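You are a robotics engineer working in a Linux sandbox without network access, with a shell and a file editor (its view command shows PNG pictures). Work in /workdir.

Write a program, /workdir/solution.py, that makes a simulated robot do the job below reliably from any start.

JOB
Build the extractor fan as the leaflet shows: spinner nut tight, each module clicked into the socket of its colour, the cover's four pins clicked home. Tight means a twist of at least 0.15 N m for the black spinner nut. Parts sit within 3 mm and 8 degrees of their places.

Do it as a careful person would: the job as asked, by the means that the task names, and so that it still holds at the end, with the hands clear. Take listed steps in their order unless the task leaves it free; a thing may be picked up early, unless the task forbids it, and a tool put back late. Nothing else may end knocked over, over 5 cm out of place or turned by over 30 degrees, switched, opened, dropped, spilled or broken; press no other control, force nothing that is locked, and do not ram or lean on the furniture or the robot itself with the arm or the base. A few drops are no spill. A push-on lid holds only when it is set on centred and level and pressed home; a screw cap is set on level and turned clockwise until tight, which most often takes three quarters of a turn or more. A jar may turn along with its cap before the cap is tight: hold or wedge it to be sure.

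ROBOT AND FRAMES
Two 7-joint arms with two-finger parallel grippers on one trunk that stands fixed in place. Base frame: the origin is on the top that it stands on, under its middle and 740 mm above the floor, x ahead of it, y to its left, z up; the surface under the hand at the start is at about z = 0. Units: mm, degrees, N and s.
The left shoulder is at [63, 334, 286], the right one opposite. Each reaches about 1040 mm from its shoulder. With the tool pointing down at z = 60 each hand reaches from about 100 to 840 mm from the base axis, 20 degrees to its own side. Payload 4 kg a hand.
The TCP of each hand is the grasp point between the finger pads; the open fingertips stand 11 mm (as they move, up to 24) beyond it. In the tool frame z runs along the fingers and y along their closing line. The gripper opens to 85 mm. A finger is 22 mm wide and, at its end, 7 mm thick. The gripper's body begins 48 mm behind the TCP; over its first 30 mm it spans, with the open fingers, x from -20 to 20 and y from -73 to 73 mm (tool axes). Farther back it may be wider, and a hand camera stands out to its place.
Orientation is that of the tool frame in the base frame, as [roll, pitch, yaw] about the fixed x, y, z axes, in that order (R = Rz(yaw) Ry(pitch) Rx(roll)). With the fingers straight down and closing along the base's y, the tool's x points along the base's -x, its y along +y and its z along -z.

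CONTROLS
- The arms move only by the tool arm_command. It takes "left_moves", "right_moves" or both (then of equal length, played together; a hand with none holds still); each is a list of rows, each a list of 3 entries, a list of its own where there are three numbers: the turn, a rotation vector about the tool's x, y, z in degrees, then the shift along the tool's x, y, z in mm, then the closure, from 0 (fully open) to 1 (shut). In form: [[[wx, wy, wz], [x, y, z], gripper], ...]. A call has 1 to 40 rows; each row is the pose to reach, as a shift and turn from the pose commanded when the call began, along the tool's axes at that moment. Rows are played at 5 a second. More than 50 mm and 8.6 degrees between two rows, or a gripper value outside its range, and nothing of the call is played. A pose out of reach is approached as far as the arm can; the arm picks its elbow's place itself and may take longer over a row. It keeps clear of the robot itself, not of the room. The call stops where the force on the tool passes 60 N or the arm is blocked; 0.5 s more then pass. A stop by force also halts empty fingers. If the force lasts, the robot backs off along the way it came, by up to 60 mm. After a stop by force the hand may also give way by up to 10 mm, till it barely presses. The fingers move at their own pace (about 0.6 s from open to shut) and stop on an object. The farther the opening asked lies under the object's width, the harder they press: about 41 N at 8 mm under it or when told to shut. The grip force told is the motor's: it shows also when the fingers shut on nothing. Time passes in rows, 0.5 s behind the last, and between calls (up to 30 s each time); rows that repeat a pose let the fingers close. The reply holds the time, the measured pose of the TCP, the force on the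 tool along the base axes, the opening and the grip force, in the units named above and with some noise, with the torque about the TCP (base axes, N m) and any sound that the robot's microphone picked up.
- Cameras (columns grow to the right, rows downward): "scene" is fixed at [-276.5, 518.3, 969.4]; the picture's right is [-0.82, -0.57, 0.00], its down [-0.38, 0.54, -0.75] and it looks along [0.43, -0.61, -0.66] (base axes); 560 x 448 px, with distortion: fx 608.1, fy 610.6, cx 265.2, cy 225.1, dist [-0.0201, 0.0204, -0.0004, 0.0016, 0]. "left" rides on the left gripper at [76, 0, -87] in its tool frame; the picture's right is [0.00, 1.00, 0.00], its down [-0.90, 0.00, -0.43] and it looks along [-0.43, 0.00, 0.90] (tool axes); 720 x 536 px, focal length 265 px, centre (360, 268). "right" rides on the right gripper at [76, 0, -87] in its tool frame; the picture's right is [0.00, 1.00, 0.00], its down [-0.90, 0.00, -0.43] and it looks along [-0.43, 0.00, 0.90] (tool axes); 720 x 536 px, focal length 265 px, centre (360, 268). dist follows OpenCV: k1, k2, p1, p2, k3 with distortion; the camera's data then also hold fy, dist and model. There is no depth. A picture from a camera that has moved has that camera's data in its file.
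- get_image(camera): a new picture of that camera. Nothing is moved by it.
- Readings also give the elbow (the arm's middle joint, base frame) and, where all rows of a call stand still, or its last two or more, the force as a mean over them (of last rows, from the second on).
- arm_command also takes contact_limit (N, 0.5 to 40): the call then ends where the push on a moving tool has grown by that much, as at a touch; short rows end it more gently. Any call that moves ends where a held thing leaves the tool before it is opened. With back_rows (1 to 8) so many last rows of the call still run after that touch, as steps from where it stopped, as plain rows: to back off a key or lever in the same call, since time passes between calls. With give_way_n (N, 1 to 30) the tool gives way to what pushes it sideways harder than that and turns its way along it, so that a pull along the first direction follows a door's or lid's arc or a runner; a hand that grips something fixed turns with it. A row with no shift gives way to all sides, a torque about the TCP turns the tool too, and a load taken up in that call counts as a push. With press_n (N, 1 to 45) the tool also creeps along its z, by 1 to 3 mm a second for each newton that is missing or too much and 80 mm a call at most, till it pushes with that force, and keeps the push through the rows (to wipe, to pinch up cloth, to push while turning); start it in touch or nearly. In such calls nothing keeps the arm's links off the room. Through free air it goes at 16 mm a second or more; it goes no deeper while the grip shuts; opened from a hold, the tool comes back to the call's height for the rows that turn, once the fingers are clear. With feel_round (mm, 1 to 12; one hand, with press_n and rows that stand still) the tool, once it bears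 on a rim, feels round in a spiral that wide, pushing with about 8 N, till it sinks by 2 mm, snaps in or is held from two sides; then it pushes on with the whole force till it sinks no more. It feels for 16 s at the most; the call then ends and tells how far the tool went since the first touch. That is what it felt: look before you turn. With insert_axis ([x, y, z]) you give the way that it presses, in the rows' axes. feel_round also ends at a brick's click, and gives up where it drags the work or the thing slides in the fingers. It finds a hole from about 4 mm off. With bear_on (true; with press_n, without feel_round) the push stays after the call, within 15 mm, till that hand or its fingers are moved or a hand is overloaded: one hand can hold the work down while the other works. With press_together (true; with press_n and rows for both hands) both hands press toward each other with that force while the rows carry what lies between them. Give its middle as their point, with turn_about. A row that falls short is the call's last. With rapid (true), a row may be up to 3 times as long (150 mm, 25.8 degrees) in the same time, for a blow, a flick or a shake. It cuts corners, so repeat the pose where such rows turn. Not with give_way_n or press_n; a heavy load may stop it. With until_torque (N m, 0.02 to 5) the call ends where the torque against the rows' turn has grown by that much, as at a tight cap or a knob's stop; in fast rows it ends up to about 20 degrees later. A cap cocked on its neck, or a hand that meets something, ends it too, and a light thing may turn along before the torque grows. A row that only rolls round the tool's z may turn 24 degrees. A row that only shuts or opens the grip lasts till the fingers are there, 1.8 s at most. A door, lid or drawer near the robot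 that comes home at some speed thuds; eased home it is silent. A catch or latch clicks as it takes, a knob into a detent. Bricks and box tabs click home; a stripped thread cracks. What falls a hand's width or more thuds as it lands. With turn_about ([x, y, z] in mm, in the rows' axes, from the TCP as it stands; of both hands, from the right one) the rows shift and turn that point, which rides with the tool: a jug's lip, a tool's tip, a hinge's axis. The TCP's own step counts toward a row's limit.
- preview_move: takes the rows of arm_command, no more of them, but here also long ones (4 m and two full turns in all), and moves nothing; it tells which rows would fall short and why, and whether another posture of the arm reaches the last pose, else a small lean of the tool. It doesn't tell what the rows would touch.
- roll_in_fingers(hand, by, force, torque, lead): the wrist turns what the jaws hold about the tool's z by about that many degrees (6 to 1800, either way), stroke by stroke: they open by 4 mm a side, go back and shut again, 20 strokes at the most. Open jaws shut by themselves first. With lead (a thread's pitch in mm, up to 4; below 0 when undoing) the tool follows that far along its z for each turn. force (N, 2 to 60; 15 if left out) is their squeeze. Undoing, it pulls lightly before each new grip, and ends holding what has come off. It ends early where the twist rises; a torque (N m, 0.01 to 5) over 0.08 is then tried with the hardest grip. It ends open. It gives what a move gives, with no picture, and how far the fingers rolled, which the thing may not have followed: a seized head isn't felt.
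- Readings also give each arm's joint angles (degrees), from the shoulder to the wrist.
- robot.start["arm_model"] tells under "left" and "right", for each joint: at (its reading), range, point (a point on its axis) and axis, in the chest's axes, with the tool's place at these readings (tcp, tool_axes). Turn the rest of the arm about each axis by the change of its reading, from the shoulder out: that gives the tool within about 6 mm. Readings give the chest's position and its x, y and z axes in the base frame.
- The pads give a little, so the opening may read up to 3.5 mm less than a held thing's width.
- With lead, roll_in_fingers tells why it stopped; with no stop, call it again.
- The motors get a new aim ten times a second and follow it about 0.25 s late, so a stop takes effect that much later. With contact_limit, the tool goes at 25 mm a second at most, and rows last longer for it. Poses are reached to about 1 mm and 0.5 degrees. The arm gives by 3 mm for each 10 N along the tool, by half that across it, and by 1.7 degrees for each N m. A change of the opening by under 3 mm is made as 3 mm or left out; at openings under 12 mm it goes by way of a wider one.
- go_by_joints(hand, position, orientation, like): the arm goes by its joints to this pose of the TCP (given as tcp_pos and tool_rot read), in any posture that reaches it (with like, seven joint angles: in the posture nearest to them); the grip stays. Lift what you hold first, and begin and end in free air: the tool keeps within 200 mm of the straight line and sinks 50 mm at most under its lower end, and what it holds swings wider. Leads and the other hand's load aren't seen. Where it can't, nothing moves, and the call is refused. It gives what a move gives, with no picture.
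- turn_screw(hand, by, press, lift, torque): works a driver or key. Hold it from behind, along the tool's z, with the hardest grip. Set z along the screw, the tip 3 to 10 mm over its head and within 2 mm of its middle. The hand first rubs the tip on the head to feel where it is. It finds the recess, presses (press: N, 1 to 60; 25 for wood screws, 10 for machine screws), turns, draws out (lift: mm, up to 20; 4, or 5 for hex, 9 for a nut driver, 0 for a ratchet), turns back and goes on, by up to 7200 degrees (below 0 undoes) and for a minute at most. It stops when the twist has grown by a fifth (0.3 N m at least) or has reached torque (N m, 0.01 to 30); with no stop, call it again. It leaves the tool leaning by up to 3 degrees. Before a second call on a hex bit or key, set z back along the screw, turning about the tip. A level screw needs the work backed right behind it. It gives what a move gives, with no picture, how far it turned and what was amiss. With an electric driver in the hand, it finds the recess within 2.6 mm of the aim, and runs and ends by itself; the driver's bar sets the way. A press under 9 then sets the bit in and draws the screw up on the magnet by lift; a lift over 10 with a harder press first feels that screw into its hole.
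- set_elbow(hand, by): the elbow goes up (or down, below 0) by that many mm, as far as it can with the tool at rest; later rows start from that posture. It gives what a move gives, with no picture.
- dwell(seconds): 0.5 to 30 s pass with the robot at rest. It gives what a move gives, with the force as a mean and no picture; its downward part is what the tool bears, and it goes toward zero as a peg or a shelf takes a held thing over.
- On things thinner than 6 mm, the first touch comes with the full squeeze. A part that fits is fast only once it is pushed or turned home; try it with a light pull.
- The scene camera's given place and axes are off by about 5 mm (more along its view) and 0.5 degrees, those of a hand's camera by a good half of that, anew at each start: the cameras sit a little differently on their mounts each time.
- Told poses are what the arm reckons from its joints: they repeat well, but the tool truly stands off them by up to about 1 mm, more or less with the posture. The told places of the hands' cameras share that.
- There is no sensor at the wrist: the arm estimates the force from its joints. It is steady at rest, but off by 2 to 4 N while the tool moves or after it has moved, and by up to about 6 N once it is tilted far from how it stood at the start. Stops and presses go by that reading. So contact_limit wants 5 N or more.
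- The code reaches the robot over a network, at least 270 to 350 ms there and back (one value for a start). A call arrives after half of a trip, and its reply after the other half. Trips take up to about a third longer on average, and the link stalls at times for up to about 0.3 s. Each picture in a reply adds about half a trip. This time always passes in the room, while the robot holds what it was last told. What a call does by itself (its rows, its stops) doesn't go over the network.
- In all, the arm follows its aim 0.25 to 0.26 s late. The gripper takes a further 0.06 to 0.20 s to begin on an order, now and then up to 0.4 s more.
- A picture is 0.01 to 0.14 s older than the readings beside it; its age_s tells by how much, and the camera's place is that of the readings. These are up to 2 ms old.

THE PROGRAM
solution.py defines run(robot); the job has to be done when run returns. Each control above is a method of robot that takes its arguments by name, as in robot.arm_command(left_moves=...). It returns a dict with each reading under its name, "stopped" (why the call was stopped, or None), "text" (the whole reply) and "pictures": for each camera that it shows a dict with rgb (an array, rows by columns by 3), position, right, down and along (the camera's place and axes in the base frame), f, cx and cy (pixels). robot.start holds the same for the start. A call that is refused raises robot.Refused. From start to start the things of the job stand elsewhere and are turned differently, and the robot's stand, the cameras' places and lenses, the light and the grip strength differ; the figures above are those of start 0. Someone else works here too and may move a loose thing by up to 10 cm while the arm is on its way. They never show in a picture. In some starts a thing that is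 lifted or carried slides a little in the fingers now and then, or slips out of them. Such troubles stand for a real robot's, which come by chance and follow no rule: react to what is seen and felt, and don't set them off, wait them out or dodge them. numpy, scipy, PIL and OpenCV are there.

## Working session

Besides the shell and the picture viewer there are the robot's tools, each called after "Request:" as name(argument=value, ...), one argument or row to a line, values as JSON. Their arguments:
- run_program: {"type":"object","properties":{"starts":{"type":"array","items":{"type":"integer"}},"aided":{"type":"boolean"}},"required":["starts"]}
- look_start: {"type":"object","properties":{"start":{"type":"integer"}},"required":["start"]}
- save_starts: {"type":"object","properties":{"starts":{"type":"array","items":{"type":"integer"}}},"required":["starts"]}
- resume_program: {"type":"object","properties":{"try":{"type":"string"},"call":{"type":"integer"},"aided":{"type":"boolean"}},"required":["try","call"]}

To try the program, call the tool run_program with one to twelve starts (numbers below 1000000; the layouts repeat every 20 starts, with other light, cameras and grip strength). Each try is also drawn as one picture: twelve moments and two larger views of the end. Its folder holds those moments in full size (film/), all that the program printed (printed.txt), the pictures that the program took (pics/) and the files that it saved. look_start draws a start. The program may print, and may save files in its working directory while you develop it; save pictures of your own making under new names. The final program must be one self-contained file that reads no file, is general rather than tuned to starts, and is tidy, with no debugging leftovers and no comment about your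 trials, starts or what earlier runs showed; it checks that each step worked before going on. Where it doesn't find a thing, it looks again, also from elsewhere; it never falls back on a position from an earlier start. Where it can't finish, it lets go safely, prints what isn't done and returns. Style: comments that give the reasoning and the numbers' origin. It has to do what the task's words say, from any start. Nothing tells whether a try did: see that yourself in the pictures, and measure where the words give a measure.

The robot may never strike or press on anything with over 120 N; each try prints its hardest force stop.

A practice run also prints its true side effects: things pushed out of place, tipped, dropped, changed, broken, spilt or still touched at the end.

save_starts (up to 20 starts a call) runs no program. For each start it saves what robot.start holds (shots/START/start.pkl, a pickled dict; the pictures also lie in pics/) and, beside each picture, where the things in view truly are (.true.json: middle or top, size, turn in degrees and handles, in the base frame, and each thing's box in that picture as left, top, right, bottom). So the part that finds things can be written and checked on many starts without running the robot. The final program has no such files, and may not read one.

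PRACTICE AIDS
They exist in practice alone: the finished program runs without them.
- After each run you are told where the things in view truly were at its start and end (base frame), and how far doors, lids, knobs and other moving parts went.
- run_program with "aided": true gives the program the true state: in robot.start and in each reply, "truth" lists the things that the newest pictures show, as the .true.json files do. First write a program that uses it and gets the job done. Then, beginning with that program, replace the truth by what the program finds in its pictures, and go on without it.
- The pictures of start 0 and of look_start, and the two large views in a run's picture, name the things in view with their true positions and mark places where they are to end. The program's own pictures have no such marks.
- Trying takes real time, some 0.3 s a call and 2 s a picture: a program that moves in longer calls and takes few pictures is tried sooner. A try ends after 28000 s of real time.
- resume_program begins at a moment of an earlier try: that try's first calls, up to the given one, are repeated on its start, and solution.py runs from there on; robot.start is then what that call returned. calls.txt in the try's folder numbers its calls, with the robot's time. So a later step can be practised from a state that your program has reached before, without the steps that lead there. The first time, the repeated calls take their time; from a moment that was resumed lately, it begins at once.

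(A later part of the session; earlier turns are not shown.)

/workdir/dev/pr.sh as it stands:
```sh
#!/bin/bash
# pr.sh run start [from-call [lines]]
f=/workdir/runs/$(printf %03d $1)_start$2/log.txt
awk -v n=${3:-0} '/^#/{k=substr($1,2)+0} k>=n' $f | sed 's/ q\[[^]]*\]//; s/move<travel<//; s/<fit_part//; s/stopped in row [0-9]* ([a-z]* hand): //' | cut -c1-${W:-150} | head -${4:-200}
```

Request:
run_program(
  starts=[24,25,26,27,28,29,30,31,32,33,34,35],
  aided=true,
)

```text
start 24: the program ran to its end; ended at 192 s after 96 calls; force stops 0; side effects: none; picture: runs/024_start24/film.png
truly, at the start (base frame, mm): fan motor middle [415.0, -10.0, 42.0], turned -90.0 degrees; fan impeller middle [227.0, 60.0, 21.0], turned -90.0 degrees; louvred fan cover middle [331.0, -420.0, 38.0], turned -90.0 degrees; black spinner nut middle [415.0, -90.0, 17.0], turned -90.0 degrees; blue timer module middle [195.0, -28.0, 22.0], turned -90.0 degrees; green humidity module middle [195.0, -84.0, 22.0], turned -90.0 degrees; orange terminal module middle [245.0, -28.0, 22.0], turned -90.0 degrees; red fuse module middle [245.0, -84.0, 22.0], turned -90.0 degrees; grey push pin middle [201.0, -355.0, 25.0], turned -90.0 degrees; grey push pin middle [201.0, -400.0, 25.0], turned -90.0 degrees; grey push pin middle [201.0, -445.0, 25.0], turned -90.0 degrees; grey push pin middle [201.0, -490.0, 25.0], turned -90.0 degrees; yellow t-shirt middle [489.0, -667.0, 39.0], its own corners (two of the hem, then the upper outer ends) [[482.0, -747.0, 6.0], [466.0, -671.0, 5.0], [587.0, -652.0, 5.0], [414.0, -726.0, 7.0]], the middle of its top edge [543.0, -575.0, 6.0], 17% lying open; extractor fan leaflet middle [580.0, -253.0, 133.0], turned -93.0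 degrees; folded green t-shirt middle [456.0, 265.0, 40.0], turned -89.0 degrees; shallow washing basket middle [498.0, -676.0, 43.0], turned -91.0 degrees
truly, at the end (base frame, mm): fan motor middle [415.0, -10.0, 42.0], turned -90.0 degrees; fan impeller middle [227.0, 60.0, 21.0], turned -90.0 degrees; louvred fan cover middle [331.0, -420.0, 38.0], turned -90.0 degrees; black spinner nut middle [415.0, -90.0, 17.0], turned -90.0 degrees; blue timer module middle [195.0, -28.0, 22.0], turned -90.0 degrees; green humidity module middle [195.0, -84.0, 22.0], turned -90.0 degrees; orange terminal module middle [245.0, -28.0, 22.0], turned -90.0 degrees; red fuse module middle [245.0, -84.0, 22.0], turned -90.0 degrees; grey push pin middle [201.0, -355.0, 25.0], turned -90.0 degrees; grey push pin middle [201.0, -400.0, 25.0], turned -90.0 degrees; grey push pin middle [201.0, -445.0, 25.0], turned -90.0 degrees; grey push pin middle [201.0, -490.0, 25.0], turned -90.0 degrees; folded green t-shirt middle [456.0, 265.0, 40.0], turned -89.0 degrees; yellow t-shirt middle [489.0, -667.0, 39.0], its own corners (two of the hem, then the upper outer ends) [[482.0, -747.0, 6.0], [466.0, -671.0, 5.0], [587.0, -652.0, 5.0], [414.0, -726.0, 7.0]], the middle of its top edge [543.0, -575.0, 6.0], 17% lying open; folded blue t-shirt middle [454.0, 257.0, 19.0], turned -91.0 degrees; shallow washing basket middle [498.0, -676.0, 43.0], turned -91.0 degrees
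[94] motor: the motor was not found
[96] real 179 cpu 11 fitted 0

start 25: the program ran to its end; ended at 783 s after 336 calls; force stops 0; side effects: none; picture: runs/024_start25/film.png
truly, at the start (base frame, mm): fan motor middle [415.0, -10.0, 42.0], turned -90.0 degrees; fan impeller middle [227.0, 60.0, 21.0], turned -90.0 degrees; louvred fan cover middle [331.0, -420.0, 38.0], turned -90.0 degrees; black spinner nut middle [415.0, -90.0, 17.0], turned -90.0 degrees; blue timer module middle [195.0, -28.0, 22.0], turned -90.0 degrees; green humidity module middle [195.0, -84.0, 22.0], turned -90.0 degrees; orange terminal module middle [245.0, -28.0, 22.0], turned -90.0 degrees; red fuse module middle [245.0, -84.0, 22.0], turned -90.0 degrees; grey push pin middle [201.0, -355.0, 25.0], turned -90.0 degrees; grey push pin middle [201.0, -400.0, 25.0], turned -90.0 degrees; grey push pin middle [201.0, -445.0, 25.0], turned -90.0 degrees; grey push pin middle [201.0, -490.0, 25.0], turned -90.0 degrees; extractor fan leaflet middle [593.0, -246.0, 133.0], turned -88.0 degrees; yellow t-shirt middle [440.0, -661.0, 39.0], its own corners (two of the hem, then the upper outer ends) [[433.0, -742.0, 6.0], [417.0, -666.0, 5.0], [539.0, -647.0, 5.0], [365.0, -720.0, 7.0]], the middle of its top edge [495.0, -570.0, 6.0], 18% lying open; fan housing middle [265.0, -210.0, 49.0], turned -90.0 degrees; brown work board middle [315.0, -210.0, 25.0], turned -90.0 degrees
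truly, at the end (base frame, mm): fan motor middle [265.0, -211.0, 46.0], turned -94.0 degrees; fan impeller middle [265.0, -211.0, 57.0], turned -96.0 degrees; louvred fan cover middle [265.0, -211.0, 79.0], turned -93.0 degrees; black spinner nut middle [265.0, -211.0, 77.0], turned -123.0 degrees; blue timer module middle [326.0, -158.0, 66.0], turned -92.0 degrees; green humidity module middle [320.0, -270.0, 66.0], turned -93.0 degrees; grey push pin middle [200.0, -208.0, 90.0], turned -65.0 degrees; grey push pin middle [269.0, -145.0, 90.0], turned -53.0 degrees; grey push pin middle [201.0, -445.0, 25.0], turned -90.0 degrees; grey push pin middle [331.0, -215.0, 90.0], turned -46.0 degrees; folded green t-shirt middle [456.0, 265.0, 40.0], turned -89.0 degrees; folded blue t-shirt middle [454.0, 257.0, 19.0], turned -91.0 degrees; yellow t-shirt middle [440.0, -661.0, 39.0], its own corners (two of the hem, then the upper outer ends) [[433.0, -742.0, 6.0], [417.0, -666.0, 5.0], [539.0, -647.0, 5.0], [365.0, -720.0, 7.0]], the middle of its top edge [495.0, -570.0, 6.0], 18% lying open; linen board middle [455.0, 258.0, 5.0], turned -90.0 degrees; shallow washing basket middle [450.0, -671.0, 43.0], turned -91.0 degrees
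[186] orange module: the orange module slipped out of the fingers
[335] pin 4: no hand can look at [ 201. -445.   40.]
[336] real 1381 cpu 16 fitted 11

start 26: the program ran to its end; ended at 703 s after 275 calls; force stops 0; side effects: none; picture: runs/024_start26/film.png
truly, at the start (base frame, mm): fan motor middle [415.0, -10.0, 42.0], turned -90.0 degrees; fan impeller middle [227.0, 60.0, 21.0], turned -90.0 degrees; louvred fan cover middle [331.0, -420.0, 38.0], turned -90.0 degrees; black spinner nut middle [415.0, -90.0, 17.0], turned -90.0 degrees; blue timer module middle [195.0, -28.0, 22.0], turned -90.0 degrees; green humidity module middle [195.0, -84.0, 22.0], turned -90.0 degrees; orange terminal module middle [245.0, -28.0, 22.0], turned -90.0 degrees; red fuse module middle [245.0, -84.0, 22.0], turned -90.0 degrees; grey push pin middle [201.0, -355.0, 25.0], turned -90.0 degrees; grey push pin middle [201.0, -400.0, 25.0], turned -90.0 degrees; grey push pin middle [201.0, -445.0, 25.0], turned -90.0 degrees; extractor fan leaflet middle [576.0, -230.0, 133.0], turned -92.0 degrees; yellow t-shirt middle [430.0, -662.0, 39.0], its own corners (two of the hem, then the upper outer ends) [[424.0, -743.0, 6.0], [407.0, -667.0, 5.0], [529.0, -648.0, 5.0], [356.0, -721.0, 7.0]], the middle of its top edge [485.0, -571.0, 6.0], 17% lying open; shallow washing basket middle [440.0, -672.0, 43.0], turned -91.0 degrees; fan housing middle [265.0, -210.0, 49.0], turned -90.0 degrees; brown work board middle [315.0, -210.0, 25.0], turned -90.0 degrees
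truly, at the end (base frame, mm): fan motor middle [265.0, -212.0, 46.0], turned -91.0 degrees; fan impeller middle [265.0, -212.0, 57.0], turned -92.0 degrees; louvred fan cover middle [266.0, -211.0, 79.0], turned -92.0 degrees; black spinner nut middle [265.0, -212.0, 77.0], turned -119.0 degrees; blue timer module middle [325.0, -157.0, 66.0], turned -91.0 degrees; green humidity module middle [321.0, -269.0, 67.0], turned -91.0 degrees; orange terminal module middle [209.0, -154.0, 66.0], turned -92.0 degrees; red fuse module middle [205.0, -266.0, 66.0], turned -92.0 degrees; grey push pin middle [201.0, -355.0, 25.0], turned -90.0 degrees; grey push pin middle [201.0, -400.0, 25.0], turned -90.0 degrees; grey push pin middle [201.0, -445.0, 25.0], turned -90.0 degrees; grey push pin middle [201.0, -490.0, 25.0], turned -90.0 degrees; yellow t-shirt middle [430.0, -662.0, 39.0], its own corners (two of the hem, then the upper outer ends) [[424.0, -743.0, 6.0], [407.0, -667.0, 5.0], [529.0, -648.0, 5.0], [356.0, -721.0, 7.0]], the middle of its top edge [485.0, -571.0, 6.0], 17% lying open; folded green t-shirt middle [456.0, 265.0, 40.0], turned -89.0 degrees; shallow washing basket middle [440.0, -672.0, 43.0], turned -91.0 degrees; folded blue t-shirt middle [454.0, 257.0, 19.0], turned -91.0 degrees
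[34] motor: the motor has been moved
[274] pin 1: no hand can look at [ 201. -446.   39.]
[275] real 1318 cpu 16 fitted 8

start 27: the program ran to its end; ended at 660 s after 253 calls; force stops 0; side effects: none; picture: runs/024_start27/film.png
truly, at the start (base frame, mm): fan motor middle [415.0, -10.0, 42.0], turned -90.0 degrees; fan impeller middle [227.0, 60.0, 21.0], turned -90.0 degrees; louvred fan cover middle [331.0, -420.0, 38.0], turned -90.0 degrees; black spinner nut middle [415.0, -90.0, 17.0], turned -90.0 degrees; blue timer module middle [195.0, -28.0, 22.0], turned -90.0 degrees; green humidity module middle [195.0, -84.0, 22.0], turned -90.0 degrees; orange terminal module middle [245.0, -28.0, 22.0], turned -90.0 degrees; red fuse module middle [245.0, -84.0, 22.0], turned -90.0 degrees; grey push pin middle [201.0, -355.0, 25.0], turned -90.0 degrees; grey push pin middle [201.0, -400.0, 25.0], turned -90.0 degrees; grey push pin middle [201.0, -445.0, 25.0], turned -90.0 degrees; grey push pin middle [201.0, -490.0, 25.0], turned -90.0 degrees; yellow t-shirt middle [451.0, -669.0, 39.0], its own corners (two of the hem, then the upper outer ends) [[447.0, -750.0, 6.0], [428.0, -674.0, 5.0], [549.0, -652.0, 5.0], [378.0, -730.0, 7.0]], the middle of its top edge [503.0, -577.0, 6.0], 17% lying open; shallow washing basket middle [461.0, -678.0, 43.0], turned -90.0 degrees; extractor fan leaflet middle [569.0, -196.0, 133.0], turned -90.0 degrees; fan housing middle [265.0, -210.0, 49.0], turned -90.0 degrees
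truly, at the end (base frame, mm): fan motor middle [265.0, -211.0, 46.0], turned -91.0 degrees; fan impeller middle [265.0, -211.0, 57.0], turned -92.0 degrees; louvred fan cover middle [266.0, -211.0, 79.0], turned -91.0 degrees; black spinner nut middle [265.0, -211.0, 77.0], turned -88.0 degrees; blue timer module middle [324.0, -156.0, 66.0], turned -91.0 degrees; green humidity module middle [322.0, -268.0, 66.0], turned -91.0 degrees; orange terminal module middle [208.0, -154.0, 66.0], turned -91.0 degrees; red fuse module middle [206.0, -266.0, 66.0], turned -91.0 degrees; grey push pin middle [201.0, -355.0, 25.0], turned -90.0 degrees; grey push pin middle [201.0, -400.0, 25.0], turned -90.0 degrees; grey push pin middle [201.0, -445.0, 25.0], turned -90.0 degrees; grey push pin middle [201.0, -490.0, 25.0], turned -90.0 degrees; yellow t-shirt middle [451.0, -669.0, 39.0], its own corners (two of the hem, then the upper outer ends) [[447.0, -750.0, 6.0], [428.0, -674.0, 5.0], [549.0, -652.0, 5.0], [378.0, -730.0, 7.0]], the middle of its top edge [503.0, -577.0, 6.0], 17% lying open; folded green t-shirt middle [456.0, 265.0, 40.0], turned -89.0 degrees; shallow washing basket middle [461.0, -678.0, 43.0], turned -90.0 degrees; folded blue t-shirt middle [454.0, 257.0, 19.0], turned -91.0 degrees
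[128] red module: the red module has been moved
[252] pin 1: no hand can look at [ 202. -444.   39.]
[253] real 1205 cpu 14 fitted 8

start 28: the program ran to its end; ended at 738 s after 283 calls; force stops 1, the hardest at 60 N; side effects: none; picture: runs/024_start28/film.png
truly, at the start (base frame, mm): fan motor middle [415.0, -10.0, 42.0], turned -90.0 degrees; fan impeller middle [227.0, 60.0, 21.0], turned -90.0 degrees; louvred fan cover middle [331.0, -420.0, 38.0], turned -90.0 degrees; black spinner nut middle [415.0, -90.0, 17.0], turned -90.0 degrees; blue timer module middle [195.0, -28.0, 22.0], turned -90.0 degrees; green humidity module middle [195.0, -84.0, 22.0], turned -90.0 degrees; orange terminal module middle [245.0, -28.0, 22.0], turned -90.0 degrees; red fuse module middle [245.0, -84.0, 22.0], turned -90.0 degrees; grey push pin middle [201.0, -355.0, 25.0], turned -90.0 degrees; grey push pin middle [201.0, -400.0, 25.0], turned -90.0 degrees; grey push pin middle [201.0, -445.0, 25.0], turned -90.0 degrees; grey push pin middle [201.0, -490.0, 25.0], turned -90.0 degrees; extractor fan leaflet middle [577.0, -164.0, 133.0], turned -92.0 degrees; yellow t-shirt middle [445.0, -669.0, 39.0], its own corners (two of the hem, then the upper outer ends) [[440.0, -750.0, 6.0], [422.0, -674.0, 5.0], [543.0, -653.0, 5.0], [372.0, -730.0, 7.0]], the middle of its top edge [498.0, -577.0, 6.0], 17% lying open; shallow washing basket middle [455.0, -678.0, 43.0], turned -90.0 degrees; folded green t-shirt middle [456.0, 265.0, 40.0], turned -89.0 degrees
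truly, at the end (base frame, mm): fan motor middle [266.0, -211.0, 46.0], turned -90.0 degrees; fan impeller middle [266.0, -211.0, 57.0], turned -91.0 degrees; louvred fan cover middle [267.0, -211.0, 79.0], turned -90.0 degrees; black spinner nut middle [266.0, -211.0, 77.0], turned -116.0 degrees; green humidity module middle [324.0, -267.0, 66.0], turned -90.0 degrees; red fuse module middle [208.0, -267.0, 66.0], turned -91.0 degrees; grey push pin middle [202.0, -355.0, 25.0], turned -90.0 degrees; grey push pin middle [332.0, -211.0, 90.0], turned -51.0 degrees; grey push pin middle [202.0, -445.0, 25.0], turned -90.0 degrees; grey push pin middle [202.0, -490.0, 25.0], turned -90.0 degrees; yellow t-shirt middle [445.0, -669.0, 39.0], its own corners (two of the hem, then the upper outer ends) [[440.0, -750.0, 6.0], [422.0, -674.0, 5.0], [543.0, -653.0, 5.0], [372.0, -730.0, 7.0]], the middle of its top edge [498.0, -577.0, 6.0], 17% lying open; folded green t-shirt middle [456.0, 265.0, 40.0], turned -89.0 degrees; shallow washing basket middle [455.0, -678.0, 43.0], turned -90.0 degrees; folded blue t-shirt middle [454.0, 257.0, 19.0], turned -91.0 degrees; linen board middle [455.0, 258.0, 5.0], turned -90.0 degrees; extractor fan leaflet middle [577.0, -164.0, 133.0], turned -92.0 degrees
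[35] motor: the motor slipped out of the fingers
[282] pin 2: no hand can look at [ 201. -443.   40.]
[283] real 1286 cpu 15 fitted 9

start 29: the program ran to its end; ended at 718 s after 278 calls; force stops 0; side effects: none; picture: runs/024_start29/film.png
truly, at the start (base frame, mm): fan motor middle [415.0, -10.0, 42.0], turned -90.0 degrees; fan impeller middle [227.0, 60.0, 21.0], turned -90.0 degrees; louvred fan cover middle [331.0, -420.0, 38.0], turned -90.0 degrees; black spinner nut middle [415.0, -90.0, 17.0], turned -90.0 degrees; blue timer module middle [195.0, -28.0, 22.0], turned -90.0 degrees; green humidity module middle [195.0, -84.0, 22.0], turned -90.0 degrees; orange terminal module middle [245.0, -28.0, 22.0], turned -90.0 degrees; red fuse module middle [245.0, -84.0, 22.0], turned -90.0 degrees; grey push pin middle [201.0, -355.0, 25.0], turned -90.0 degrees; grey push pin middle [201.0, -400.0, 25.0], turned -90.0 degrees; grey push pin middle [201.0, -445.0, 25.0], turned -90.0 degrees; grey push pin middle [201.0, -490.0, 25.0], turned -90.0 degrees; yellow t-shirt middle [436.0, -657.0, 39.0], its own corners (two of the hem, then the upper outer ends) [[430.0, -737.0, 6.0], [413.0, -661.0, 5.0], [534.0, -641.0, 5.0], [362.0, -717.0, 7.0]], the middle of its top edge [489.0, -565.0, 6.0], 17% lying open; shallow washing basket middle [445.0, -666.0, 43.0], turned -90.0 degrees; extractor fan leaflet middle [586.0, -180.0, 133.0], turned -89.0 degrees; fan housing middle [265.0, -210.0, 49.0], turned -90.0 degrees
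truly, at the end (base frame, mm): fan motor middle [266.0, -211.0, 46.0], turned -92.0 degrees; fan impeller middle [266.0, -211.0, 57.0], turned -94.0 degrees; louvred fan cover middle [266.0, -211.0, 79.0], turned -91.0 degrees; black spinner nut middle [266.0, -211.0, 77.0], turned -124.0 degrees; green humidity module middle [323.0, -268.0, 66.0], turned -90.0 degrees; red fuse module middle [207.0, -266.0, 66.0], turned -91.0 degrees; grey push pin middle [201.0, -355.0, 25.0], turned -90.0 degrees; grey push pin middle [332.0, -212.0, 90.0], turned -47.0 degrees; grey push pin middle [201.0, -445.0, 25.0], turned -90.0 degrees; grey push pin middle [201.0, -490.0, 25.0], turned -90.0 degrees; yellow t-shirt middle [436.0, -657.0, 39.0], its own corners (two of the hem, then the upper outer ends) [[430.0, -737.0, 6.0], [413.0, -661.0, 5.0], [534.0, -641.0, 5.0], [362.0, -717.0, 7.0]], the middle of its top edge [489.0, -565.0, 6.0], 17% lying open; folded green t-shirt middle [456.0, 265.0, 40.0], turned -89.0 degrees; shallow washing basket middle [445.0, -666.0, 43.0], turned -90.0 degrees; folded blue t-shirt middle [454.0, 257.0, 19.0], turned -91.0 degrees; linen board middle [455.0, 258.0, 5.0], turned -90.0 degrees
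[277] pin 2: no hand can look at [ 201. -444.   40.]
[278] real 1288 cpu 15 fitted 9

start 30: the program ran to its end; ended at 810 s after 337 calls; force stops 0; side effects: none; picture: runs/024_start30/film.png
truly, at the start (base frame, mm): fan motor middle [415.0, -10.0, 42.0], turned -90.0 degrees; fan impeller middle [227.0, 60.0, 21.0], turned -90.0 degrees; louvred fan cover middle [331.0, -420.0, 38.0], turned -90.0 degrees; black spinner nut middle [415.0, -90.0, 17.0], turned -90.0 degrees; blue timer module middle [195.0, -28.0, 22.0], turned -90.0 degrees; green humidity module middle [195.0, -84.0, 22.0], turned -90.0 degrees; orange terminal module middle [245.0, -28.0, 22.0], turned -90.0 degrees; red fuse module middle [245.0, -84.0, 22.0], turned -90.0 degrees; grey push pin middle [201.0, -355.0, 25.0], turned -90.0 degrees; grey push pin middle [201.0, -400.0, 25.0], turned -90.0 degrees; grey push pin middle [201.0, -445.0, 25.0], turned -90.0 degrees; grey push pin middle [201.0, -490.0, 25.0], turned -90.0 degrees; extractor fan leaflet middle [586.0, -235.0, 133.0], turned -93.0 degrees; yellow t-shirt middle [444.0, -668.0, 39.0], its own corners (two of the hem, then the upper outer ends) [[439.0, -749.0, 6.0], [422.0, -673.0, 5.0], [543.0, -653.0, 5.0], [371.0, -728.0, 7.0]], the middle of its top edge [498.0, -576.0, 6.0], 17% lying open; shallow washing basket middle [454.0, -677.0, 43.0], turned -90.0 degrees; folded green t-shirt middle [456.0, 265.0, 40.0], turned -89.0 degrees
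truly, at the end (base frame, mm): fan motor middle [266.0, -212.0, 46.0], turned -93.0 degrees; fan impeller middle [266.0, -211.0, 57.0], turned -94.0 degrees; louvred fan cover middle [266.0, -211.0, 79.0], turned -92.0 degrees; black spinner nut middle [266.0, -212.0, 77.0], turned -75.0 degrees; blue timer module middle [326.0, -157.0, 66.0], turned -91.0 degrees; green humidity module middle [322.0, -269.0, 66.0], turned -92.0 degrees; grey push pin middle [332.0, -214.0, 90.0], turned -48.0 degrees; grey push pin middle [268.0, -145.0, 90.0], turned -43.0 degrees; grey push pin middle [201.0, -446.0, 25.0], turned -90.0 degrees; grey push pin middle [200.0, -209.0, 90.0], turned -22.0 degrees; yellow t-shirt middle [444.0, -668.0, 39.0], its own corners (two of the hem, then the upper outer ends) [[439.0, -749.0, 6.0], [422.0, -673.0, 5.0], [543.0, -653.0, 5.0], [371.0, -728.0, 7.0]], the middle of its top edge [498.0, -576.0, 6.0], 17% lying open; folded green t-shirt middle [456.0, 265.0, 40.0], turned -89.0 degrees; shallow washing basket middle [454.0, -677.0, 43.0], turned -90.0 degrees; folded blue t-shirt middle [454.0, 257.0, 19.0], turned -91.0 degrees; linen board middle [455.0, 258.0, 5.0], turned -90.0 degrees
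[336] pin 4: no hand can look at [ 200. -444.   39.]
[337] real 1479 cpu 16 fitted 11

start 31: the program ran to its end; ended at 668 s after 268 calls; force stops 0; side effects: none; picture: runs/024_start31/film.png
truly, at the start (base frame, mm): fan motor middle [415.0, -10.0, 42.0], turned -90.0 degrees; fan impeller middle [227.0, 60.0, 21.0], turned -90.0 degrees; louvred fan cover middle [331.0, -420.0, 38.0], turned -90.0 degrees; black spinner nut middle [415.0, -90.0, 17.0], turned -90.0 degrees; blue timer module middle [195.0, -28.0, 22.0], turned -90.0 degrees; green humidity module middle [195.0, -84.0, 22.0], turned -90.0 degrees; orange terminal module middle [245.0, -28.0, 22.0], turned -90.0 degrees; red fuse module middle [245.0, -84.0, 22.0], turned -90.0 degrees; grey push pin middle [201.0, -355.0, 25.0], turned -90.0 degrees; grey push pin middle [201.0, -400.0, 25.0], turned -90.0 degrees; grey push pin middle [201.0, -445.0, 25.0], turned -90.0 degrees; grey push pin middle [201.0, -490.0, 25.0], turned -90.0 degrees; extractor fan leaflet middle [585.0, -136.0, 133.0], turned -89.0 degrees; yellow t-shirt middle [410.0, -669.0, 39.0], its own corners (two of the hem, then the upper outer ends) [[406.0, -750.0, 6.0], [388.0, -674.0, 5.0], [508.0, -651.0, 5.0], [338.0, -730.0, 7.0]], the middle of its top edge [462.0, -576.0, 6.0], 17% lying open; shallow washing basket middle [420.0, -678.0, 43.0], turned -89.0 degrees; fan housing middle [265.0, -210.0, 49.0], turned -90.0 degrees
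truly, at the end (base frame, mm): fan motor middle [266.0, -212.0, 46.0], turned -96.0 degrees; fan impeller middle [266.0, -212.0, 57.0], turned -97.0 degrees; louvred fan cover middle [266.0, -211.0, 79.0], turned -96.0 degrees; black spinner nut middle [266.0, -212.0, 77.0], turned -125.0 degrees; blue timer module middle [329.0, -161.0, 66.0], turned -95.0 degrees; green humidity module middle [318.0, -273.0, 66.0], turned -94.0 degrees; orange terminal module middle [214.0, -149.0, 66.0], turned -96.0 degrees; red fuse module middle [202.0, -261.0, 66.0], turned -96.0 degrees; grey push pin middle [201.0, -355.0, 25.0], turned -90.0 degrees; grey push pin middle [201.0, -400.0, 25.0], turned -90.0 degrees; grey push pin middle [201.0, -445.0, 25.0], turned -90.0 degrees; grey push pin middle [201.0, -490.0, 25.0], turned -90.0 degrees; yellow t-shirt middle [410.0, -669.0, 39.0], its own corners (two of the hem, then the upper outer ends) [[406.0, -750.0, 6.0], [388.0, -674.0, 5.0], [508.0, -651.0, 5.0], [338.0, -730.0, 7.0]], the middle of its top edge [462.0, -576.0, 6.0], 17% lying open; shallow washing basket middle [420.0, -678.0, 43.0], turned -89.0 degrees; folded green t-shirt middle [456.0, 265.0, 40.0], turned -89.0 degrees; folded blue t-shirt middle [454.0, 257.0, 19.0], turned -91.0 degrees
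[40] motor: the motor has been moved
[266] pin 1: no hand can look at [ 201. -446.   39.]
[268] real 1201 cpu 15 fitted 8

start 32: the program ran to its end; ended at 863 s after 352 calls; force stops 0; side effects: none; picture: runs/024_start32/film.png
truly, at the start (base frame, mm): fan motor middle [415.0, -10.0, 42.0], turned -90.0 degrees; fan impeller middle [227.0, 60.0, 21.0], turned -90.0 degrees; louvred fan cover middle [331.0, -420.0, 38.0], turned -90.0 degrees; black spinner nut middle [415.0, -90.0, 17.0], turned -90.0 degrees; blue timer module middle [195.0, -28.0, 22.0], turned -90.0 degrees; green humidity module middle [195.0, -84.0, 22.0], turned -90.0 degrees; orange terminal module middle [245.0, -28.0, 22.0], turned -90.0 degrees; red fuse module middle [245.0, -84.0, 22.0], turned -90.0 degrees; grey push pin middle [201.0, -355.0, 25.0], turned -90.0 degrees; grey push pin middle [201.0, -400.0, 25.0], turned -90.0 degrees; grey push pin middle [201.0, -445.0, 25.0], turned -90.0 degrees; grey push pin middle [201.0, -490.0, 25.0], turned -90.0 degrees; extractor fan leaflet middle [592.0, -141.0, 133.0], turned -92.0 degrees; yellow t-shirt middle [458.0, -657.0, 39.0], its own corners (two of the hem, then the upper outer ends) [[452.0, -738.0, 6.0], [435.0, -662.0, 5.0], [556.0, -642.0, 5.0], [384.0, -717.0, 7.0]], the middle of its top edge [511.0, -565.0, 6.0], 17% lying open; shallow washing basket middle [468.0, -666.0, 43.0], turned -90.0 degrees; fan housing middle [265.0, -210.0, 49.0], turned -90.0 degrees
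truly, at the end (base frame, mm): fan impeller middle [266.0, -211.0, 57.0], turned -93.0 degrees; louvred fan cover middle [266.0, -211.0, 79.0], turned -92.0 degrees; black spinner nut middle [266.0, -211.0, 77.0], turned -119.0 degrees; green humidity module middle [322.0, -270.0, 66.0], turned -92.0 degrees; red fuse module middle [206.0, -265.0, 66.0], turned -93.0 degrees; grey push pin middle [332.0, -214.0, 90.0], turned -45.0 degrees; grey push pin middle [269.0, -145.0, 90.0], turned -52.0 degrees; grey push pin middle [202.0, -446.0, 25.0], turned -90.0 degrees; grey push pin middle [202.0, -491.0, 25.0], turned -90.0 degrees; folded green t-shirt middle [456.0, 265.0, 40.0], turned -89.0 degrees; yellow t-shirt middle [458.0, -657.0, 39.0], its own corners (two of the hem, then the upper outer ends) [[452.0, -738.0, 6.0], [435.0, -662.0, 5.0], [556.0, -642.0, 5.0], [384.0, -717.0, 7.0]], the middle of its top edge [511.0, -565.0, 6.0], 17% lying open; folded blue t-shirt middle [454.0, 257.0, 19.0], turned -91.0 degrees; shallow washing basket middle [468.0, -666.0, 43.0], turned -90.0 degrees; linen board middle [455.0, 258.0, 5.0], turned -90.0 degrees; extractor fan leaflet middle [592.0, -141.0, 133.0], turned -92.0 degrees; fan housing middle [266.0, -211.0, 49.0], turned -92.0 degrees
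[351] pin 3: the pin 3 was not found
[352] real 1472 cpu 18 fitted 10

start 33: the program ran to its end; ended at 735 s after 294 calls; force stops 0; side effects: none; picture: runs/024_start33/film.png
truly, at the start (base frame, mm): fan motor middle [415.0, -10.0, 42.0], turned -90.0 degrees; fan impeller middle [227.0, 60.0, 21.0], turned -90.0 degrees; louvred fan cover middle [331.0, -420.0, 38.0], turned -90.0 degrees; black spinner nut middle [415.0, -90.0, 17.0], turned -90.0 degrees; blue timer module middle [195.0, -28.0, 22.0], turned -90.0 degrees; green humidity module middle [195.0, -84.0, 22.0], turned -90.0 degrees; orange terminal module middle [245.0, -28.0, 22.0], turned -90.0 degrees; red fuse module middle [245.0, -84.0, 22.0], turned -90.0 degrees; grey push pin middle [201.0, -355.0, 25.0], turned -90.0 degrees; grey push pin middle [201.0, -400.0, 25.0], turned -90.0 degrees; grey push pin middle [201.0, -445.0, 25.0], turned -90.0 degrees; grey push pin middle [201.0, -490.0, 25.0], turned -90.0 degrees; extractor fan leaflet middle [594.0, -214.0, 133.0], turned -91.0 degrees; yellow t-shirt middle [418.0, -660.0, 39.0], its own corners (two of the hem, then the upper outer ends) [[410.0, -741.0, 6.0], [395.0, -664.0, 5.0], [517.0, -648.0, 5.0], [343.0, -718.0, 7.0]], the middle of its top edge [475.0, -570.0, 6.0], 17% lying open; folded green t-shirt middle [456.0, 265.0, 40.0], turned -89.0 degrees; shallow washing basket middle [428.0, -669.0, 43.0], turned -92.0 degrees
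truly, at the end (base frame, mm): fan motor middle [266.0, -210.0, 46.0], turned -92.0 degrees; fan impeller middle [265.0, -210.0, 57.0], turned -94.0 degrees; louvred fan cover middle [266.0, -210.0, 79.0], turned -92.0 degrees; black spinner nut middle [266.0, -210.0, 77.0], turned -120.0 degrees; blue timer module middle [326.0, -157.0, 66.0], turned -92.0 degrees; red fuse module middle [206.0, -264.0, 66.0], turned -93.0 degrees; grey push pin middle [332.0, -213.0, 90.0], turned -47.0 degrees; grey push pin middle [201.0, -400.0, 25.0], turned -90.0 degrees; grey push pin middle [201.0, -445.0, 25.0], turned -90.0 degrees; grey push pin middle [201.0, -490.0, 25.0], turned -90.0 degrees; yellow t-shirt middle [418.0, -660.0, 39.0], its own corners (two of the hem, then the upper outer ends) [[410.0, -741.0, 6.0], [395.0, -664.0, 5.0], [517.0, -648.0, 5.0], [343.0, -718.0, 7.0]], the middle of its top edge [475.0, -570.0, 6.0], 17% lying open; folded green t-shirt middle [456.0, 265.0, 40.0], turned -89.0 degrees; shallow washing basket middle [428.0, -669.0, 43.0], turned -92.0 degrees; folded blue t-shirt middle [454.0, 257.0, 19.0], turned -91.0 degrees; linen board middle [455.0, 258.0, 5.0], turned -90.0 degrees
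[293] pin 2: no hand can look at [ 201. -446.   39.]
[294] real 1246 cpu 16 fitted 9

start 34: the program ran to its end; ended at 890 s after 358 calls; force stops 0; side effects: none; picture: runs/024_start34/film.png
truly, at the start (base frame, mm): fan motor middle [415.0, -10.0, 42.0], turned -90.0 degrees; fan impeller middle [227.0, 60.0, 21.0], turned -90.0 degrees; louvred fan cover middle [331.0, -420.0, 38.0], turned -90.0 degrees; black spinner nut middle [415.0, -90.0, 17.0], turned -90.0 degrees; blue timer module middle [195.0, -28.0, 22.0], turned -90.0 degrees; green humidity module middle [195.0, -84.0, 22.0], turned -90.0 degrees; orange terminal module middle [245.0, -28.0, 22.0], turned -90.0 degrees; red fuse module middle [245.0, -84.0, 22.0], turned -90.0 degrees; grey push pin middle [201.0, -355.0, 25.0], turned -90.0 degrees; grey push pin middle [201.0, -400.0, 25.0], turned -90.0 degrees; grey push pin middle [201.0, -445.0, 25.0], turned -90.0 degrees; yellow t-shirt middle [394.0, -656.0, 39.0], its own corners (two of the hem, then the upper outer ends) [[389.0, -736.0, 6.0], [371.0, -660.0, 5.0], [493.0, -639.0, 5.0], [321.0, -716.0, 7.0]], the middle of its top edge [447.0, -563.0, 6.0], 17% lying open; shallow washing basket middle [404.0, -664.0, 43.0], turned -90.0 degrees; extractor fan leaflet middle [592.0, -149.0, 133.0], turned -89.0 degrees; fan housing middle [265.0, -210.0, 49.0], turned -90.0 degrees; brown work board middle [315.0, -210.0, 25.0], turned -90.0 degrees
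truly, at the end (base frame, mm): fan motor middle [265.0, -211.0, 46.0], turned -91.0 degrees; fan impeller middle [265.0, -211.0, 57.0], turned -92.0 degrees; louvred fan cover middle [266.0, -210.0, 79.0], turned -91.0 degrees; black spinner nut middle [265.0, -211.0, 77.0], turned -121.0 degrees; green humidity module middle [323.0, -267.0, 66.0], turned -90.0 degrees; red fuse module middle [207.0, -266.0, 66.0], turned -91.0 degrees; grey push pin middle [332.0, -211.0, 90.0], turned -55.0 degrees; grey push pin middle [267.0, -145.0, 90.0], turned -52.0 degrees; grey push pin middle [201.0, -445.0, 25.0], turned -90.0 degrees; yellow t-shirt middle [394.0, -656.0, 39.0], its own corners (two of the hem, then the upper outer ends) [[389.0, -736.0, 6.0], [371.0, -660.0, 5.0], [493.0, -639.0, 5.0], [321.0, -716.0, 7.0]], the middle of its top edge [447.0, -563.0, 6.0], 17% lying open; shallow washing basket middle [404.0, -664.0, 43.0], turned -90.0 degrees; folded green t-shirt middle [456.0, 265.0, 40.0], turned -89.0 degrees; folded blue t-shirt middle [454.0, 257.0, 19.0], turned -91.0 degrees; linen board middle [455.0, 258.0, 5.0], turned -90.0 degrees
[355] pin 3: the pin 3 was not found
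[358] real 1539 cpu 17 fitted 10

start 35: the program ran to its end; ended at 702 s after 280 calls; force stops 0; side effects: none; picture: runs/024_start35/film.png
truly, at the start (base frame, mm): fan motor middle [415.0, -10.0, 42.0], turned -90.0 degrees; fan impeller middle [227.0, 60.0, 21.0], turned -90.0 degrees; louvred fan cover middle [331.0, -420.0, 38.0], turned -90.0 degrees; black spinner nut middle [415.0, -90.0, 17.0], turned -90.0 degrees; blue timer module middle [195.0, -28.0, 22.0], turned -90.0 degrees; green humidity module middle [195.0, -84.0, 22.0], turned -90.0 degrees; orange terminal module middle [245.0, -28.0, 22.0], turned -90.0 degrees; red fuse module middle [245.0, -84.0, 22.0], turned -90.0 degrees; grey push pin middle [201.0, -355.0, 25.0], turned -90.0 degrees; grey push pin middle [201.0, -400.0, 25.0], turned -90.0 degrees; grey push pin middle [201.0, -445.0, 25.0], turned -90.0 degrees; yellow t-shirt middle [454.0, -662.0, 39.0], its own corners (two of the hem, then the upper outer ends) [[448.0, -743.0, 6.0], [431.0, -666.0, 5.0], [553.0, -647.0, 5.0], [380.0, -722.0, 7.0]], the middle of its top edge [508.0, -570.0, 6.0], 17% lying open; shallow washing basket middle [464.0, -671.0, 43.0], turned -91.0 degrees; extractor fan leaflet middle [588.0, -223.0, 133.0], turned -93.0 degrees; fan housing middle [265.0, -210.0, 49.0], turned -90.0 degrees; brown work board middle [315.0, -210.0, 25.0], turned -90.0 degrees
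truly, at the end (base frame, mm): fan motor middle [265.0, -211.0, 46.0], turned -89.0 degrees; fan impeller middle [264.0, -212.0, 57.0], turned -90.0 degrees; louvred fan cover middle [265.0, -211.0, 79.0], turned -89.0 degrees; black spinner nut middle [265.0, -211.0, 77.0], turned -126.0 degrees; blue timer module middle [322.0, -154.0, 66.0], turned -89.0 degrees; green humidity module middle [323.0, -266.0, 66.0], turned -88.0 degrees; orange terminal module middle [206.0, -155.0, 66.0], turned -90.0 degrees; red fuse module middle [207.0, -267.0, 66.0], turned -89.0 degrees; grey push pin middle [201.0, -355.0, 25.0], turned -90.0 degrees; grey push pin middle [201.0, -400.0, 25.0], turned -90.0 degrees; grey push pin middle [201.0, -445.0, 25.0], turned -90.0 degrees; grey push pin middle [201.0, -490.0, 25.0], turned -90.0 degrees; yellow t-shirt middle [454.0, -662.0, 39.0], its own corners (two of the hem, then the upper outer ends) [[448.0, -743.0, 6.0], [431.0, -666.0, 5.0], [553.0, -647.0, 5.0], [380.0, -722.0, 7.0]], the middle of its top edge [508.0, -570.0, 6.0], 17% lying open; folded green t-shirt middle [456.0, 265.0, 40.0], turned -89.0 degrees; shallow washing basket middle [464.0, -671.0, 43.0], turned -91.0 degrees; folded blue t-shirt middle [454.0, 257.0, 19.0], turned -91.0 degrees
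[155] red module: the red module has been moved
[279] pin 1: no hand can look at [ 201. -446.   39.]
[280] real 1209 cpu 15 fitted 8
```

```bash
cd /workdir && ls runs | tail -3 && echo "--- 28" && W=210 dev/pr.sh 24 28 30 26 && echo "--- 25" && W=210 dev/pr.sh 24 25 180 22
```

```text
024_start33
024_start34
024_start35
--- 28
#31 70.5 l call<move<take [415.4, -10.2, 105.6] y120 w23.9 F[-0.1, 0.1, 0.6]  
#32 73.2 l call<lower<take [415.5, -10.6, 70.1] y120 w23.9 F[1.2, 1.3, 1.3] 7 
#33 74.9 l call<open_to<take [415.7, -10.6, 70.3] y120 w8.0 F[0.9, 0.7, 1.3]  
#34 76.8 l call<move<rise [415.8, -10.3, 92.1] y120 w8.0 F[0.5, 0.1, -1.6]  
#35 78.3 l call<move<travel [415.5, -10.4, 174.8] y120 w0.0 F[0.0, 0.2, 1.2]  the held thing left the tool; the commanded pose is now the measured one
motor: the motor slipped out of the fingers
#36 80.4 l call<move<travel [384.6, 18.8, 200.7] y136 w0.0 F[1.2, -0.1, -0.1]  
      true fan motor [419.0, -10.0, 42.0] yaw -91.0 tilt 0
   recognised motor n37 at [419.6 -11.2   9.9] yaw -2.6 tilt 0
#38 83.5 l call<move<travel [419.5, -10.6, 114.4] y118 w23.9 F[-0.7, 1.0, 0.6]  
      true fan motor [419.0, -10.0, 42.0] yaw -91.0 tilt 0
   fit take MOTOR n39 sup 0.81 shown 1.00 at [419.2 -11.   10. ] yaw -1.5 tilt 0.0 moved [-0.3  0.2  0.1]
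   fit take MOTOR n39 sup 0.80 shown 1.00 at [419.1 -10.9  10. ] yaw -1.4 tilt 0.0 moved [-0.1  0.1 -0. ]
#40 85.6 l call<move<take [419.7, -10.8, 106.3] y119 w23.9 F[0.2, 1.3, 0.6]  
#41 88.5 l call<lower<take [418.9, -10.5, 69.8] y119 w23.9 F[0.0, 0.4, 0.7] 7 
#42 90.3 l call<open_to<take [419.0, -10.7, 70.3] y119 w8.0 F[0.1, 0.1, 0.6]  
#43 92.3 l call<move<rise [419.4, -10.8, 92.1] y119 w8.0 F[-0.4, 0.5, -2.1]  
#44 96.3 l call<move<travel [264.7, -208.7, 185.2] y120 w8.0 F[-0.5, 1.0, -1.1]  
#45 100.7 l call<lower<travel [265.4, -208.4, 101.6] y120 w8.0 F[-0.3, 0.4, -1.6] 12 
      true fan motor [265.0, -208.0, 74.0] yaw -90.0 tilt 0
   fit check_load MOTOR n46 sup 0.76 shown 0.60 at [ 265.6 -208.4   41.4] yaw -0.5 tilt 0.3 moved [-0.   0.5  0.1]
   fit check_load MOTOR n46 sup 0.79 shown 0.59 at [ 265.8 -208.5   41.7] yaw -0.6 tilt 0.8 moved [0.1 0.4 0.3]
   fit track HOUSING n46 sup 0.97 shown 0.82 at [ 265.9 -210.5   53.3] yaw -0.1 tilt 0.0 moved [ 0.8 -1.7 -0.7]
#47 103.1 l call<move<set_in [265.5, -210.6, 93.0] y120 w8.0 F[-0.2, 0.9, -1.4]  
      true fan motor [265.0, -210.0, 65.0] yaw -90.0 tilt 0
   fit check_load MOTOR n48 sup 0.81 shown 0.60 at [ 265.3 -210.5   32.8] yaw 0.1 tilt 0.2 moved [-0.1 -0.4 -0. ]
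--- 25
#180 517.2 l call<move<travel [245.0, -26.9, 74.2] y90 w33.9 F[1.5, -0.9, -0.9]  
      true orange termi [245.0, -28.0, 22.0] yaw -90.0 tilt 0
   fit take orange n181 sup 0.93 shown 1.00 at [244.6 -27.5  10.4] yaw 0.0 tilt 0.0 moved [ 0.2 -0.   0.9]
   fit take orange n181 sup 0.93 shown 1.00 at [244.7 -27.5  10.4] yaw -0.1 tilt 0.0 moved [ 0. -0.  0.]
#182 519.0 l call<move<take [245.0, -27.0, 66.7] y90 w33.9 F[1.0, 0.9, -0.9]  
#183 521.0 l call<lower<take [245.0, -27.0, 46.1] y90 w33.9 F[-0.1, 0.7, 0.5] 7 
#184 522.6 l call<open_to<take [245.0, -27.1, 46.4] y90 w17.9 F[-0.3, 0.6, 0.8]  
#185 524.4 l call<move<rise [244.7, -27.4, 68.7] y90 w17.9 F[-0.8, 0.3, -0.3]  
#186 526.0 l call<move<travel [244.6, -29.0, 159.9] y90 w0.0 F[0.4, 0.9, -2.4]  the held thing left the tool; the commanded pose is now the measured one
orange module: the orange module slipped out of the fingers
#187 528.2 l call<move<travel [225.2, 8.3, 161.4] y117 w0.0 F[0.4, 0.2, 0.0]  
      true orange termi [246.0, -28.0, 22.0] yaw -91.0 tilt 0
   recognised orange module n188 at [245.1 -27.    9.5] yaw -1.2 tilt 0
#189 531.1 l call<move<travel [245.0, -27.1, 73.7] y89 w33.9 F[0.1, -0.1, -0.1]  
      true orange termi [246.0, -28.0, 22.0] yaw -91.0 tilt 0
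   fit take orange n190 sup 0.93 shown 1.00 at [245.3 -27.1  10.6] yaw -1.0 tilt 0.0 moved [ 0.2 -0.   1.1]
   fit take orange n190 sup 0.94 shown 1.00 at [245.4 -27.   10.6] yaw -1.3 tilt 0.0 moved [ 0.1  0.  -0. ]
#191 533.0 l call<move<take [245.4, -26.7, 67.2] y88 w33.9 F[0.6, -0.2, 1.2]  
#192 535.0 l call<lower<take [245.5, -27.0, 45.6] y88 w33.9 F[2.3, 1.0, -0.4] 7 
#193 536.4 l call<open_to<take [245.6, -27.0, 46.9] y88 w17.9 F[1.7, 0.6, 0.9]  
#194 538.2 l call<move<rise [245.4, -27.0, 68.0] y88 w17.9 F[1.1, -0.1, -1.7]  
#195 541.2 l call<move<travel [209.4, -153.2, 160.8] y88 w17.9 F[-0.6, 1.4, 0.1]  
```

```bash
cd /workdir && echo "--- 24" && grep -v "^#" runs/024_start24/log.txt | cut -c1-150 | awk '!s[$0]++' | head -40; echo "--- 32"; grep -v "^#" runs/024_start32/log.txt | grep "recognised pin" | cut -c1-150 | tail -12
```

```text
--- 24
   fit find_housing HOUSING n6 sup 0.98 shown 1.00 at [ 266.8 -210.    53. ] yaw -0.1 tilt 0.0 moved [ 0.8 12.   0. ]
   fit calibrate HOUSING n13 sup 0.97 shown 1.00 at [ 265.  -210.6   52.4] yaw -0.0 tilt 0.0 moved [-1.8 -0.6 -0.7] [-0.8 -0.4  3.6] [-0.12 -0.3  -0.2
   fit calibrate HOUSING n25 sup 0.93 shown 1.00 at [ 266.  -209.4   52.6] yaw -0.0 tilt 0.0 moved [1.  1.2 0.2] [0.6 0.3 1.1] [ 0.03 -0.22 -0.24]
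   recognised impeller n27 at [226.8  58.9   8.7] yaw 59.9 tilt 0
   recognised nut n27 at [415.  -91.    8.6] yaw 0.2 tilt 0
   recognised red module n27 at [243.8 -85.1   8.6] yaw -0.5 tilt 0
   recognised green module n27 at [194.9 -85.    8.5] yaw -0.7 tilt 0
   recognised orange module n27 at [243.7 -28.5   8.6] yaw 1.1 tilt 0
   recognised blue module n27 at [194.7 -28.6   8.5] yaw 0.7 tilt 0
   recognised cover n27 at [ 331.5 -419.3    8.4] yaw -0.1 tilt 0
   recognised pin 1 n27 at [ 201.8 -354.2   10.7] yaw 0.5 tilt 0
   recognised pin 2 n27 at [ 201.8 -399.3   10.7] yaw -0.1 tilt 0
   recognised pin 3 n30 at [ 202.3 -444.1   10.6] yaw 0.3 tilt 0
   recognised motor n40 at [416.2  -8.5   8.8] yaw 89.3 tilt 0
      true fan motor [415.0, -10.0, 42.0] yaw -90.0 tilt 0
   recognised motor n64 at [415.9  -9.5   8.7] yaw -0.3 tilt 0
   recognised motor n77 at [415.8  -9.7   8.7] yaw 0.1 tilt 0
   recognised motor n90 at [416.1  -9.3   8.7] yaw 89.3 tilt 0
motor: the motor was not found
real 179 cpu 11 fitted 0
--- 32
   recognised pin 1 n26 at [ 199.7 -356.4   11. ] yaw -0.5 tilt 0
   recognised pin 2 n26 at [ 199.9 -401.3   11. ] yaw -0.9 tilt 0
   recognised pin 1 n280 at [ 201.3 -355.4   11. ] yaw -1.4 tilt 0
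   recognised pin 2 n307 at [ 201.6 -400.2   11. ] yaw -0.0 tilt 0
```

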